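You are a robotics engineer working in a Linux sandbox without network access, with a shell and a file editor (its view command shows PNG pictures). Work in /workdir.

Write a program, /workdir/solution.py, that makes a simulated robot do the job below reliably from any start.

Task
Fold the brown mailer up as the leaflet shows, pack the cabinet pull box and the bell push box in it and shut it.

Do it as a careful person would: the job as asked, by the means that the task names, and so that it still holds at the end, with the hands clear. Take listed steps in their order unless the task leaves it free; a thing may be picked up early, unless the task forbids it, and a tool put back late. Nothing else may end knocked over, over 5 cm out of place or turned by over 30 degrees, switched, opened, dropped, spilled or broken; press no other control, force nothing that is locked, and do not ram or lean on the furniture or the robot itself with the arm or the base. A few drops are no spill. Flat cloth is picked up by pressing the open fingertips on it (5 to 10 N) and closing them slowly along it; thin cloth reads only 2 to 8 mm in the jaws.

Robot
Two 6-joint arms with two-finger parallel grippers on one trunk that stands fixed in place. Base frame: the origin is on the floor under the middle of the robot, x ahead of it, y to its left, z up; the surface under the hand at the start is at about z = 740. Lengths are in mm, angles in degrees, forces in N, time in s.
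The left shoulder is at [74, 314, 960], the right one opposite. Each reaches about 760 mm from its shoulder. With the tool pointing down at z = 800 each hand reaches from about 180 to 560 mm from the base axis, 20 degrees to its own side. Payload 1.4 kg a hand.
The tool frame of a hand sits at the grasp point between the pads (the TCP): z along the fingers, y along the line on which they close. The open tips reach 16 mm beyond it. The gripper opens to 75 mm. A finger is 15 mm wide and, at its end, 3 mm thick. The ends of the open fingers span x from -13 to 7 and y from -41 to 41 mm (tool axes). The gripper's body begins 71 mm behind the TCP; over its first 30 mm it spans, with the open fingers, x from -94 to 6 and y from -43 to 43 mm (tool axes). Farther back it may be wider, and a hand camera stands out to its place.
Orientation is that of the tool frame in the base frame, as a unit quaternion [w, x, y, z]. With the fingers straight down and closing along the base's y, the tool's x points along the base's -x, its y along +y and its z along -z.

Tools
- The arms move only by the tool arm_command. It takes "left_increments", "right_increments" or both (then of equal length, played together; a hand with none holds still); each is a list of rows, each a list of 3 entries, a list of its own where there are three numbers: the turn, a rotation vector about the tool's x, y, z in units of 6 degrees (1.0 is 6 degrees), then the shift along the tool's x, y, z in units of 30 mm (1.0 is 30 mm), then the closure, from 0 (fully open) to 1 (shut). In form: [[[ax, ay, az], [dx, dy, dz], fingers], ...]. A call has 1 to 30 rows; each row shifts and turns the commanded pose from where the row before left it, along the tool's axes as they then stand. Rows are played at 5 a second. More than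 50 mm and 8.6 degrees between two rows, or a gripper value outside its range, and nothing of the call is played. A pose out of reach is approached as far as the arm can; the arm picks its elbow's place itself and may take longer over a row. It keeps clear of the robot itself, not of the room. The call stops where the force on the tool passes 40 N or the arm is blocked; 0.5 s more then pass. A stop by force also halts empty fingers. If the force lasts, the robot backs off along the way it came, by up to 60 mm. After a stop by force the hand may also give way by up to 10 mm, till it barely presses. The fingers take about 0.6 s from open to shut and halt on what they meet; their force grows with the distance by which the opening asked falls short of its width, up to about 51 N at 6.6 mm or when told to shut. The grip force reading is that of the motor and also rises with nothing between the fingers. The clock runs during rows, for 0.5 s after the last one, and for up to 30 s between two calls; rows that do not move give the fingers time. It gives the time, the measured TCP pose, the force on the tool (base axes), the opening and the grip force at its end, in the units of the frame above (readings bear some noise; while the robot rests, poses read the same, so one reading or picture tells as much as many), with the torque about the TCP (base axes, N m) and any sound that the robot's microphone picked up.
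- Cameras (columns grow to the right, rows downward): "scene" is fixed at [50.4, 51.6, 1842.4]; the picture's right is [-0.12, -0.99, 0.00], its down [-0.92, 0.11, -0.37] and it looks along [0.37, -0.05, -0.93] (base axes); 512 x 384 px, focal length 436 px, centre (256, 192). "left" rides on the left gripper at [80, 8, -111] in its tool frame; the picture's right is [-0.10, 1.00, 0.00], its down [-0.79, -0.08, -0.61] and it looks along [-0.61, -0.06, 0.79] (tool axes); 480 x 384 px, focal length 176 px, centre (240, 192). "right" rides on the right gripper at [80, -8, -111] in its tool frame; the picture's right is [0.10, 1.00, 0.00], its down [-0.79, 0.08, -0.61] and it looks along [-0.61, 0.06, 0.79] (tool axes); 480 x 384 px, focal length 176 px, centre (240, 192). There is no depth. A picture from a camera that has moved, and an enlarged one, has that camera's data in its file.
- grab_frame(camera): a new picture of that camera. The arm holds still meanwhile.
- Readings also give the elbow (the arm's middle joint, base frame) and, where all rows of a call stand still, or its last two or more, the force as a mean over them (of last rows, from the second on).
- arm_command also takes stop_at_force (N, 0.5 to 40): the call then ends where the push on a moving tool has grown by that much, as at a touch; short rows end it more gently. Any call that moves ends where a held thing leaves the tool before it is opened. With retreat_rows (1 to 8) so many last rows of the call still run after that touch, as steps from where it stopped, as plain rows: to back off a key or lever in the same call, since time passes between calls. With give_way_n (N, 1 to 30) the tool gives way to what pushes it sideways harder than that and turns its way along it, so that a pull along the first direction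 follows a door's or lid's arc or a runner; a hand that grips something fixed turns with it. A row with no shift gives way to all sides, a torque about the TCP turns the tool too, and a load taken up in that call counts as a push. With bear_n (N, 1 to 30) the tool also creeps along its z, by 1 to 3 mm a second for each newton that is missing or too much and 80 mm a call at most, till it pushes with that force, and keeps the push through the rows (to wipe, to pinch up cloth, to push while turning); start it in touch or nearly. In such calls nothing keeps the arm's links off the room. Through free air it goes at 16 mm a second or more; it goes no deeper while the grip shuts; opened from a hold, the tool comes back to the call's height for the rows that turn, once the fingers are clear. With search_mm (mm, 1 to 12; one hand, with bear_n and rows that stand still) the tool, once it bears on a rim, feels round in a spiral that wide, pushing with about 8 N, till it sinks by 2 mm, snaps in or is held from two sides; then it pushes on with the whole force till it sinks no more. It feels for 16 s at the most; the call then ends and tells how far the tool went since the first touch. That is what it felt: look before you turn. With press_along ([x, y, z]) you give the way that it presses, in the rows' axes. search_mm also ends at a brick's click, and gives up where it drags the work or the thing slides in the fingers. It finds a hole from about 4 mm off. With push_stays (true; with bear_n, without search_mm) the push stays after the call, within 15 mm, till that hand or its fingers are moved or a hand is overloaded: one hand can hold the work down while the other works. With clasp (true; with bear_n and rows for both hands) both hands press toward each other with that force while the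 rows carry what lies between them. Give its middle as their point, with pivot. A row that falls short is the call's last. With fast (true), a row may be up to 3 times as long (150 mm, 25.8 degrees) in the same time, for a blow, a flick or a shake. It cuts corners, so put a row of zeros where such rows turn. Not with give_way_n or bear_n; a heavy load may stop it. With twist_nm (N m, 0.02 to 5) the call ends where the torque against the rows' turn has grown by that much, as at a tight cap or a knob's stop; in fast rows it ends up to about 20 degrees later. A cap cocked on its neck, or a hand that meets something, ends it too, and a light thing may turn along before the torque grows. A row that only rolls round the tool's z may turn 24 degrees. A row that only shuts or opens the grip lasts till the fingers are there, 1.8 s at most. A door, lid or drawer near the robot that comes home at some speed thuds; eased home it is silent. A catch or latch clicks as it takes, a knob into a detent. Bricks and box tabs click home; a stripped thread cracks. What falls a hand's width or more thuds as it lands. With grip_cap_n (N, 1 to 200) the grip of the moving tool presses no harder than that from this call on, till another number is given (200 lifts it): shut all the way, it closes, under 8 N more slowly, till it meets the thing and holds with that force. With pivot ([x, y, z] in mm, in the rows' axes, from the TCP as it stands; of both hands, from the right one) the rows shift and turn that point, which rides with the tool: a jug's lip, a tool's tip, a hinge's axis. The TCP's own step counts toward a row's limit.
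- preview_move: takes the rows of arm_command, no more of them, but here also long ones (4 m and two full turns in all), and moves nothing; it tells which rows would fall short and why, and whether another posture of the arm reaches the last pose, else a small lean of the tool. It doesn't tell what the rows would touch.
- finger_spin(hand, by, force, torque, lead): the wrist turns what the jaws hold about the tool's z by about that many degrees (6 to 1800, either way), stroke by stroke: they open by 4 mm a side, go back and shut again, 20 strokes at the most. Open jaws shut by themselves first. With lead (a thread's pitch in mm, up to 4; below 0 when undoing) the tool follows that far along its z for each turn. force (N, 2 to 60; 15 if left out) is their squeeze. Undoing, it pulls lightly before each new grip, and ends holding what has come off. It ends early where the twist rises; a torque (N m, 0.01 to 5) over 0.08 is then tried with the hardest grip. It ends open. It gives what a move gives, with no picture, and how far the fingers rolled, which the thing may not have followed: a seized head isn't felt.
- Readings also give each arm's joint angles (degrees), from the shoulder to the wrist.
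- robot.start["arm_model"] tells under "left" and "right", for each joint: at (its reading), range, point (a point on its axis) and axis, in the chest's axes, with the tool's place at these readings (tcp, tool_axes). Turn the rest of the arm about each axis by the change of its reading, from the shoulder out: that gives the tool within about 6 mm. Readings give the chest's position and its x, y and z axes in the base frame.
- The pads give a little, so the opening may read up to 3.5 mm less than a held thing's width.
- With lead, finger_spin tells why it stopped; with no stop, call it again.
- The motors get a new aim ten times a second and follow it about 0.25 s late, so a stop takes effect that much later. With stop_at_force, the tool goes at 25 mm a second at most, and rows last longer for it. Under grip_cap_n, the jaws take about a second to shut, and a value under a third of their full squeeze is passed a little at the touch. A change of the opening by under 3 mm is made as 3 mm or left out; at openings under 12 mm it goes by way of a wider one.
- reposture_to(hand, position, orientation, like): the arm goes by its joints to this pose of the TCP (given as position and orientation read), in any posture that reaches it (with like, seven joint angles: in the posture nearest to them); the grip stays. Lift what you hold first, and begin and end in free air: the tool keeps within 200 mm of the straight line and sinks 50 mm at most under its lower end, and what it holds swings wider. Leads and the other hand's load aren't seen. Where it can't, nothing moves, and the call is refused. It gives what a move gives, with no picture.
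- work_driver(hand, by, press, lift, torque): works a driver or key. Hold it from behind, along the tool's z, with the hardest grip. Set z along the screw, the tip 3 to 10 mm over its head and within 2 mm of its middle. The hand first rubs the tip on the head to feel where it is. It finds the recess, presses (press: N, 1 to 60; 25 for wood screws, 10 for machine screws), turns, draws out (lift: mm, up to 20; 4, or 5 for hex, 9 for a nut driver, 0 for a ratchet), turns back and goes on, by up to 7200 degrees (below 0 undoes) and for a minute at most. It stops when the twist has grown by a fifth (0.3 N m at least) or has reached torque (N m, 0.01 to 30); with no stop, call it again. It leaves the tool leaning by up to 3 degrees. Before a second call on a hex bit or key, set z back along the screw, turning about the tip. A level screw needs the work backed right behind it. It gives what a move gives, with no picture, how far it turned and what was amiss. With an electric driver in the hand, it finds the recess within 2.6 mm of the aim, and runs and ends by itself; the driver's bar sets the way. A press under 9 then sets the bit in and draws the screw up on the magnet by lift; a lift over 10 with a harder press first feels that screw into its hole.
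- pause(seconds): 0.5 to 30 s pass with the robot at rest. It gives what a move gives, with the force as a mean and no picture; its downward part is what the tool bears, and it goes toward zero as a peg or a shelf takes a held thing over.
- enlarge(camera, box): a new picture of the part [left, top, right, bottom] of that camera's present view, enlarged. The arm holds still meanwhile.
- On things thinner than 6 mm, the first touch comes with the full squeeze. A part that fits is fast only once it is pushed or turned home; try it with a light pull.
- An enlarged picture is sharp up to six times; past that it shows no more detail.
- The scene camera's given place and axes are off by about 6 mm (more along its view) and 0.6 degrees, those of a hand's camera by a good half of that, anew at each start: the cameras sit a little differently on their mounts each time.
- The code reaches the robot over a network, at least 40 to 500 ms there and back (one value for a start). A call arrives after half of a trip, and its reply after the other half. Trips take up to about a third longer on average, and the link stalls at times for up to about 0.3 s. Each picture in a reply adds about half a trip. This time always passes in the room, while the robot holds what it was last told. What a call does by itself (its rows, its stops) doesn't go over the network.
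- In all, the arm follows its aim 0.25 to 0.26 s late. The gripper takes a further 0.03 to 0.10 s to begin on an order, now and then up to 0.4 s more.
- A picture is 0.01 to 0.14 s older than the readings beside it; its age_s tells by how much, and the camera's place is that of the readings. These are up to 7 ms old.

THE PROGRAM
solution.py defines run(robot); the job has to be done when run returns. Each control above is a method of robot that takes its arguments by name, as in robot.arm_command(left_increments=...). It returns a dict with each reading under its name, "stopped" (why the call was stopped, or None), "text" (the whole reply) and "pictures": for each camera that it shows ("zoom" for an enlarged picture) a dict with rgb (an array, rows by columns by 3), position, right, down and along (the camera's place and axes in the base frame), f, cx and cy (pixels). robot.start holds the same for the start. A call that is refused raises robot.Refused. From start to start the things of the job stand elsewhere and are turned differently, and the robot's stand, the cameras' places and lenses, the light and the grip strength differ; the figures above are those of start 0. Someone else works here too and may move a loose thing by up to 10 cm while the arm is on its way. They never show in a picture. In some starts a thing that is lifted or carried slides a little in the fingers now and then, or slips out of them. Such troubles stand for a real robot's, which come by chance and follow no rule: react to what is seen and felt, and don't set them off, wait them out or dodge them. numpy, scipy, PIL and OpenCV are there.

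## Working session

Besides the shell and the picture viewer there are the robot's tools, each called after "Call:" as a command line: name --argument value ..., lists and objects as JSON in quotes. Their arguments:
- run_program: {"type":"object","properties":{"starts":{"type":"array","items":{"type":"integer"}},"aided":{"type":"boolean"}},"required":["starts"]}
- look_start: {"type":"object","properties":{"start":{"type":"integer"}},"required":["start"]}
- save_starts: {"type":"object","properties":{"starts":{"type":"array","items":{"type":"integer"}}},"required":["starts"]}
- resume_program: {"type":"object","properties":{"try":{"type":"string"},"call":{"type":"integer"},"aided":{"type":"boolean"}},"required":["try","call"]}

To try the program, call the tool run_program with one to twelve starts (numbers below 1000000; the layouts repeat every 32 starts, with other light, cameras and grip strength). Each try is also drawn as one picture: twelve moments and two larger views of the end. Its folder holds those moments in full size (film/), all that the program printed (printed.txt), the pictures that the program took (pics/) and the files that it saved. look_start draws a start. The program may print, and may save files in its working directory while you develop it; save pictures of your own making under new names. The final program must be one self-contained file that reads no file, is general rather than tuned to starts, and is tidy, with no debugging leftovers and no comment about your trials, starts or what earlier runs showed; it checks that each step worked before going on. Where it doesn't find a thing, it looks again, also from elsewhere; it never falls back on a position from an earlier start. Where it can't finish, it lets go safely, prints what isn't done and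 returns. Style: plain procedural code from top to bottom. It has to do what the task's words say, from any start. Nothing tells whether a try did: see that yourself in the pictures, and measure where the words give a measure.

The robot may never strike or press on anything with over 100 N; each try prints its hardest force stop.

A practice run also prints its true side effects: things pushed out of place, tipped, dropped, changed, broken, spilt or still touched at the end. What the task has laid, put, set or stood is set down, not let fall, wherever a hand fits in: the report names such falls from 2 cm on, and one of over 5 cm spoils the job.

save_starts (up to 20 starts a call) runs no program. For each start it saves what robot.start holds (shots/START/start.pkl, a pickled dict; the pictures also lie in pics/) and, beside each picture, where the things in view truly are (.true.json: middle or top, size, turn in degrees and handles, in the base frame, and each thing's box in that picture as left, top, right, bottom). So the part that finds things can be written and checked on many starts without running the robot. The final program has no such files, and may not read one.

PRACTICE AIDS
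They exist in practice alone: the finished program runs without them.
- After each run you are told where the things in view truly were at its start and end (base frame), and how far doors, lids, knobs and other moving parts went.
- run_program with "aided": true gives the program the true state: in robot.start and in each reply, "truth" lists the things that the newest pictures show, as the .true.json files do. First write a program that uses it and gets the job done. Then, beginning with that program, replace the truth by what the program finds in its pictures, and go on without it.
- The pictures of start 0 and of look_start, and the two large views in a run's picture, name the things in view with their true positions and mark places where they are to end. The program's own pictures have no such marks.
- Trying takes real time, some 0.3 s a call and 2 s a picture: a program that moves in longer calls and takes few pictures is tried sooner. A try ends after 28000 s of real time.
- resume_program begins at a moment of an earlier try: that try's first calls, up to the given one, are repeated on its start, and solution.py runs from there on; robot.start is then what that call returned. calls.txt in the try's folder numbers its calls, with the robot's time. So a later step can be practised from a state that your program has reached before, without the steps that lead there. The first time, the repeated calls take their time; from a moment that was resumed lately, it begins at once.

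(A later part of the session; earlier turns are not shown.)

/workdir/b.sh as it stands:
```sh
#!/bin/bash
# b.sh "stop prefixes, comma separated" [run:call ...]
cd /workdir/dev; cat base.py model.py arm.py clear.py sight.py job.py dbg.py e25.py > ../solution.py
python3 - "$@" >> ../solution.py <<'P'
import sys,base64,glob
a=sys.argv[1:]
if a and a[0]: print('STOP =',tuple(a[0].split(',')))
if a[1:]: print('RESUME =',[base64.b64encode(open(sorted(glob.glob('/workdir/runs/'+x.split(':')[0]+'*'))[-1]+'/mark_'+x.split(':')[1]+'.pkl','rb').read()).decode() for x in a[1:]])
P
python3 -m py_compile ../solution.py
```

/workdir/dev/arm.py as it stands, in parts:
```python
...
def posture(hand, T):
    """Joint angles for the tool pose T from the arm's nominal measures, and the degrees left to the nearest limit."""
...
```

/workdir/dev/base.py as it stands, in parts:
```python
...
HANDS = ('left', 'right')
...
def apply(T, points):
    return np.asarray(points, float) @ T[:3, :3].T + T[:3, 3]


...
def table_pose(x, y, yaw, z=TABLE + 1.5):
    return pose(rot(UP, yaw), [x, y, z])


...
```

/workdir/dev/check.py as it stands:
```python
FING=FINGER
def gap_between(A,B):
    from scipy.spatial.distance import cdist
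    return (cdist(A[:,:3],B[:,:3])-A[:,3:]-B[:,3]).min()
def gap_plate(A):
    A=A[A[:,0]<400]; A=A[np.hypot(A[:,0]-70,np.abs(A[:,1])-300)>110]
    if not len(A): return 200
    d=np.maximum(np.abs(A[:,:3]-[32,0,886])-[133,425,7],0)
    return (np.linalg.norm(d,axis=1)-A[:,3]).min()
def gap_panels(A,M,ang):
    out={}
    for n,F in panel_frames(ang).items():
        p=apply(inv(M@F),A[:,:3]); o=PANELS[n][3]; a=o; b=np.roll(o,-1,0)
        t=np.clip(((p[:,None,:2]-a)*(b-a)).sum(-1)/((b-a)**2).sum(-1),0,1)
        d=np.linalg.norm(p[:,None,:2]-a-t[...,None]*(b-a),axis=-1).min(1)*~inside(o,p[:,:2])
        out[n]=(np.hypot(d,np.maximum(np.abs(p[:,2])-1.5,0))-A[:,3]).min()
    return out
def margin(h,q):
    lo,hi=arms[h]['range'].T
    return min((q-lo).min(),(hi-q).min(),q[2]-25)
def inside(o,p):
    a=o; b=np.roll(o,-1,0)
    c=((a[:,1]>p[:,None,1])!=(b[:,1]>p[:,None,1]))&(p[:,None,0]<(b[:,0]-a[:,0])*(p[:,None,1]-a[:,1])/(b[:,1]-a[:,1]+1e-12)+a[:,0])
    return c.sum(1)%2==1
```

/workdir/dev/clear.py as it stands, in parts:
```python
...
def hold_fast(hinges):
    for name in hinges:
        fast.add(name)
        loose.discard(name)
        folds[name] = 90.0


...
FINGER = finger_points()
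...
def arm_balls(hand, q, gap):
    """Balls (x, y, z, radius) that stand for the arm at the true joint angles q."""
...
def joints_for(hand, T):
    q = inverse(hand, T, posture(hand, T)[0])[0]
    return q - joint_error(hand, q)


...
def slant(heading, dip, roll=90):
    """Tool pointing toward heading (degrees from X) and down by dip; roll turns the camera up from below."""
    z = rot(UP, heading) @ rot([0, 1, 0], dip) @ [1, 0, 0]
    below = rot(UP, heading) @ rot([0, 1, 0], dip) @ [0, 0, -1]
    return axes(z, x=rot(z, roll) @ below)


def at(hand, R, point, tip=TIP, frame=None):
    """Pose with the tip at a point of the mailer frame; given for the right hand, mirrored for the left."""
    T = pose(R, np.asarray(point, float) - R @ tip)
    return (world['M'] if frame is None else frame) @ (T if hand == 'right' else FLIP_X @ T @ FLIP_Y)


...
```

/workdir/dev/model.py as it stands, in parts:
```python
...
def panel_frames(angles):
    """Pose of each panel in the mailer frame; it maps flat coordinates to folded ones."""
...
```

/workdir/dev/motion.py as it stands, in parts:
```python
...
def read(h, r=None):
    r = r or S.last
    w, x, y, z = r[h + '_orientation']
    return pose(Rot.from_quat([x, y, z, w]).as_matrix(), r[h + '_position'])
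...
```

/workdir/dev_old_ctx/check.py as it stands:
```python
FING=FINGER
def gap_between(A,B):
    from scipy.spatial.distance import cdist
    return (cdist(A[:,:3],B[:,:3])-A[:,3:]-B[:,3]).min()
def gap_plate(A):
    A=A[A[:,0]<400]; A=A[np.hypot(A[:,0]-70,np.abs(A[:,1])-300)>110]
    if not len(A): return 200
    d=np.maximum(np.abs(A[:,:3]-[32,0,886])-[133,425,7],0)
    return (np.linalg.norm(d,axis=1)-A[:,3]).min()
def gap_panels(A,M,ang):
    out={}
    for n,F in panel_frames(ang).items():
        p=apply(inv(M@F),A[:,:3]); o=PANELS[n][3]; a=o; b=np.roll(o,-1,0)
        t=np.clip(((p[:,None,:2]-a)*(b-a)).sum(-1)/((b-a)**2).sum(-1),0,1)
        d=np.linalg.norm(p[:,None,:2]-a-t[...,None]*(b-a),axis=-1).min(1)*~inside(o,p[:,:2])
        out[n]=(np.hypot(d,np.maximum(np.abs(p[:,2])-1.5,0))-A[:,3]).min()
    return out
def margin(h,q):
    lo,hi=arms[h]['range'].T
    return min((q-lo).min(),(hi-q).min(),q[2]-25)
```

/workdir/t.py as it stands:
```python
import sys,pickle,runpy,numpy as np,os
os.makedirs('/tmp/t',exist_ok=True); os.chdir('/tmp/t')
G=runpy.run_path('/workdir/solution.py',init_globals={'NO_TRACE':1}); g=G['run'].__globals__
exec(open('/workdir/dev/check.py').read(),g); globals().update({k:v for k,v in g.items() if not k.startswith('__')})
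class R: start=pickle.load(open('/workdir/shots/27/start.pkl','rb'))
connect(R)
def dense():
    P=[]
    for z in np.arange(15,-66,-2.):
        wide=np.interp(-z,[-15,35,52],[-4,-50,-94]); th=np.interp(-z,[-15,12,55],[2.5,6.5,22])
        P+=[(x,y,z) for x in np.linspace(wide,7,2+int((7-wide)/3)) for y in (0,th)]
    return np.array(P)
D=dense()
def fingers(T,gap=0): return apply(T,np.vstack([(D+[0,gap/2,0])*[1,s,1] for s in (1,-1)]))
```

View /workdir/pics/check064.png

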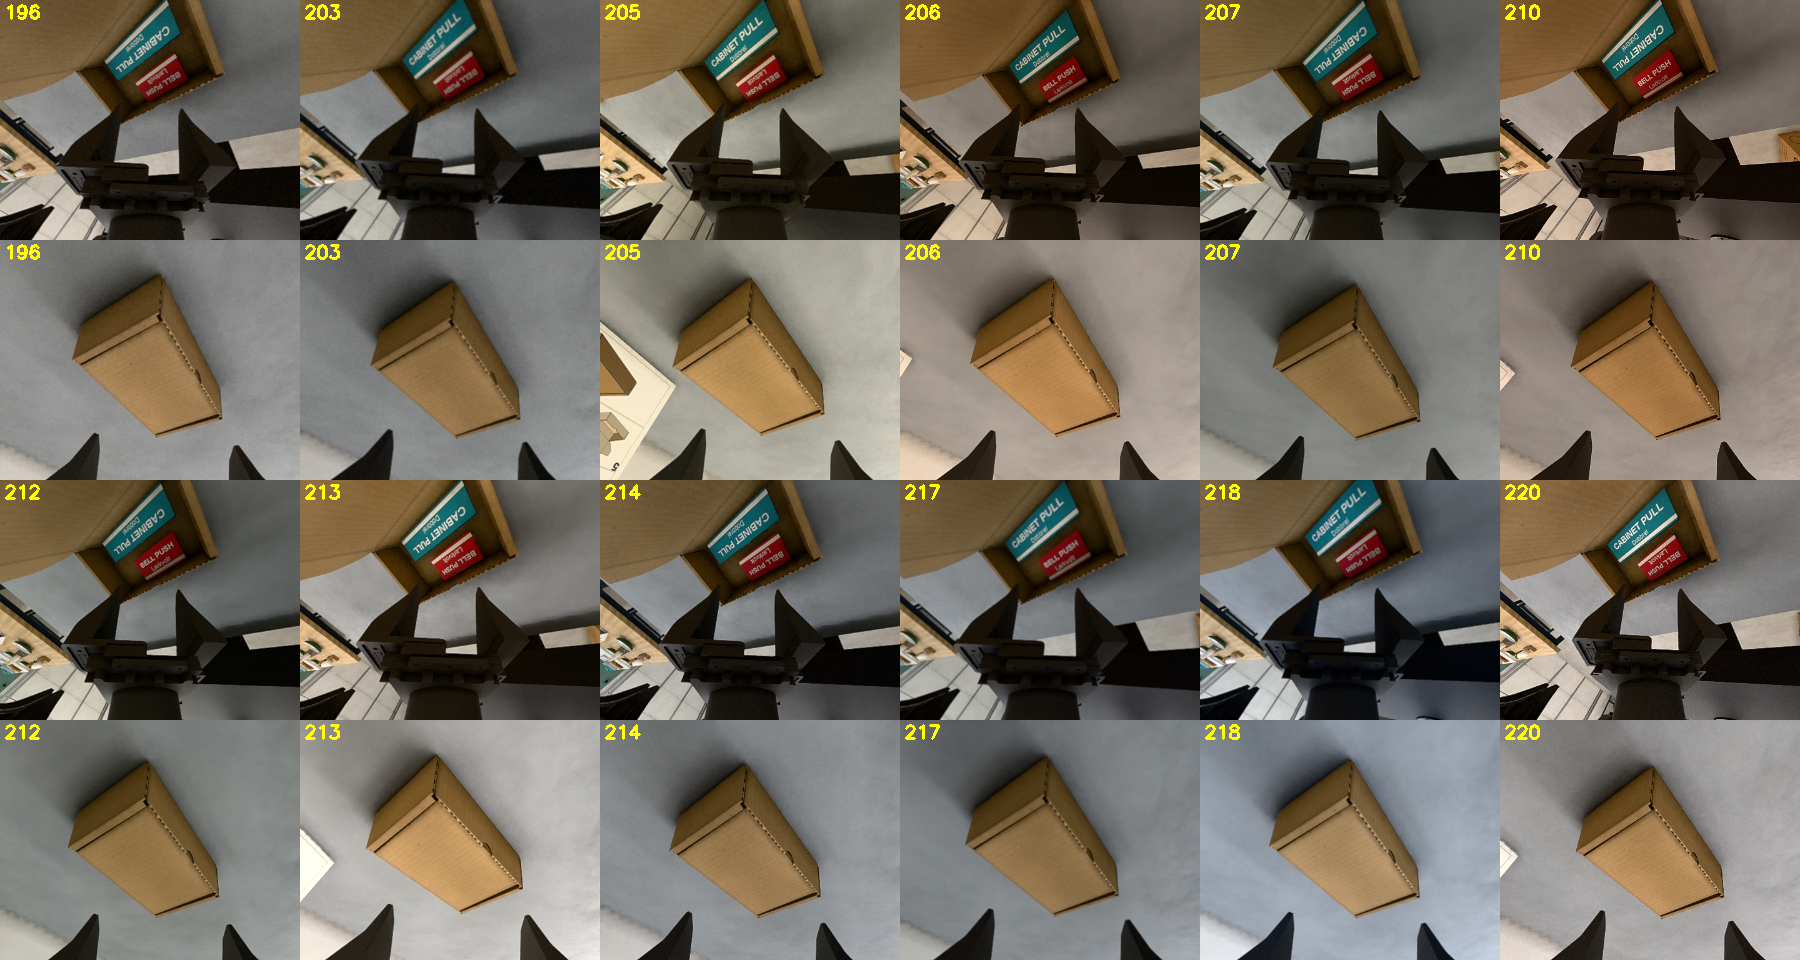

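```bash
cd /workdir && head -3 runs/064_start213/calls.txt | cut -c1-200; grep -c click runs/064_start*/calls.txt | tr '\n' ' '; ./b.sh "" && cat > /tmp/c.py <<'P'
exec(open('/workdir/t.py').read())
for h in HANDS: hold_fast(f'{h} {p}' for p in ('outer','top','inner','front ear','back ear'))
hold_fast(['front','back'])
res=[]
for heading in (110,120,130,140):
  for dip in (0,10,20,30):
    for roll in (-120,-90,-60,-30,0,30,60,90,120):
      for r,y in ((46,196),):
        w=[99,99,99,99]
        for M,lid in ((table_pose(448,-25,-90),24),(table_pose(430,0,-85),27),(table_pose(420,-15,-94),22)):
          g['world']['M']=M; ang=dict(folds,lid=lid,flap=47); ang['right wing']=97
          for a in (125,92):
            ang['left wing']=min(a,104)
            F=panel_frames({**ang,'left wing':a})['left wing']; R=slant(heading,dip,roll)
            tip=np.array([7 if (R[:,0]@F[:3,2])<0 else -4,0,15])
            T=at('right',R,apply(F,[-87.1-r,y,1.5]),tip); m=posture('right',T)[1]
            if m<3: w[0]=m; continue
            A=arm_balls('right',joints_for('right',T),0); B=np.vstack([np.c_[fingers(T),np.zeros(2*len(D))][::5],A[len(FINGER)*2:]])
            gp=gap_panels(B,M,ang); gp.pop('left wing')
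            w=np.minimum(w,[m,min(gp.values()),gap_plate(A),gap_panels(B[(B[:,3]>0)],M,ang)['left wing']])
        if w[0]>3: res.append((min(w[0],w[1],w[2]/1.5),heading,dip,roll,np.round(w)))
for x in sorted(res,key=lambda x:-x[0])[:14]: print(x[1:])
P
python3 /tmp/c.py
```

```text
1 3.2 s arm_command
2 3.6 s grab_frame
3 4.3 s grab_frame
runs/064_start196/calls.txt:0 runs/064_start203/calls.txt:0 runs/064_start205/calls.txt:0 runs/064_start206/calls.txt:0 runs/064_start207/calls.txt:0 runs/064_start210/calls.txt:0 runs/064_start212/calls.txt:0 runs/064_start213/calls.txt:0 runs/064_start214/calls.txt:0 runs/064_start217/calls.txt:0 runs/064_start218/calls.txt:0 runs/064_start220/calls.txt:0 (110, 20, -90, array([37., 19., 28., 60.]))
(110, 20, -60, array([41., 14., 46., 59.]))
(120, 20, -60, array([35.,  9., 47., 62.]))
(120, 20, -90, array([30.,  8., 29., 62.]))
(110, 20, -120, array([11.,  8., 12., 60.]))
(120, 10, -60, array([13.,  7., 13., 64.]))
(110, 10, -60, array([19., 26.,  8., 61.]))
(110, 10, 90, array([ 5., 17., 16., 64.]))
(110, 10, -30, array([20.,  5., 21., 61.]))
(120, 10, 90, array([ 4.,  5., 30., 67.]))
(120, 10, -30, array([16.,  4., 26., 64.]))
(110, 30, -90, array([46.,  3., 65., 59.]))
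(130, 20, -60, array([32.,  3., 52., 64.]))
(110, 30, -120, array([16.,  3., 51., 59.]))
```

```bash
cd /workdir && cp dev/final_064.py solution.py && wc -l solution.py dev/*.py && ls runs | tail -15 && cat b.sh d.sh
```

```text
  2002 solution.py
    15 dev/aid.py
   235 dev/arm.py
    85 dev/base.py
    20 dev/cal2.py
    41 dev/calstudy.py
    24 dev/check.py
   161 dev/clear.py
   114 dev/dbg.py
    18 dev/e1.py
    62 dev/e10.py
    18 dev/e11.py
    27 dev/e12.py
    22 dev/e13.py
    15 dev/e14.py
    23 dev/e15.py
    20 dev/e16.py
    28 dev/e17.py
    30 dev/e18.py
    12 dev/e19.py
    23 dev/e2.py
     5 dev/e20.py
    13 dev/e21.py
    17 dev/e22.py
    13 dev/e23.py
    11 dev/e24.py
    12 dev/e25.py
    19 dev/e3.py
    30 dev/e4.py
    11 dev/e5.py
    36 dev/e6.py
    30 dev/e7.py
    42 dev/e8.py
    38 dev/e9.py
  2002 dev/final_064.py
    48 dev/flatfit.py
    27 dev/fric.py
  1049 dev/job.py
   873 dev/job_054.py
   855 dev/job_056.py
   906 dev/job_057.py
   930 dev/job_058.py
   967 dev/job_059.py
   975 dev/job_060.py
   979 dev/job_061.py
   482 dev/job_old.py
    30 dev/lib.py
   108 dev/model.py
    67 dev/motion.py
   405 dev/sight.py
   366 dev/sight_056.py
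   369 dev/sight_057.py
   395 dev/sight_058.py
   402 dev/sight_061.py
 15507 total
061_start190
062_start184
063_start184
064_start196
064_start203
064_start205
064_start206
064_start207
064_start210
064_start212
064_start213
064_start214
064_start217
064_start218
064_start220
#!/bin/bash
# b.sh "stop prefixes, comma separated" [run:call ...]
cd /workdir/dev; cat base.py model.py arm.py clear.py sight.py job.py dbg.py e25.py > ../solution.py
python3 - "$@" >> ../solution.py <<'P'
import sys,base64,glob
a=sys.argv[1:]
if a and a[0]: print('STOP =',tuple(a[0].split(',')))
if a[1:]: print('RESUME =',[base64.b64encode(open(sorted(glob.glob('/workdir/runs/'+x.split(':')[0]+'*'))[-1]+'/mark_'+x.split(':')[1]+'.pkl','rb').read()).decode() for x in a[1:]])
P
python3 -m py_compile ../solution.py
#!/bin/bash
f(){ python3 dry.py $1 -v 2>&1 | grep -v "'ease'\|^\[ [a-fl-z]\|shut_lid'\] {'[lr]:\(lid\|flap\)\|fold_wing.*wing': -\?[012]}\|^DONE\|right front ear': 0}" > /tmp/d$1.txt; }
export -f f; echo $@ | tr ' ' '\n' | xargs -P2 -I{} bash -c 'f {}'
for s in $@; do echo "== $s"; cat /tmp/d$s.txt; done
```

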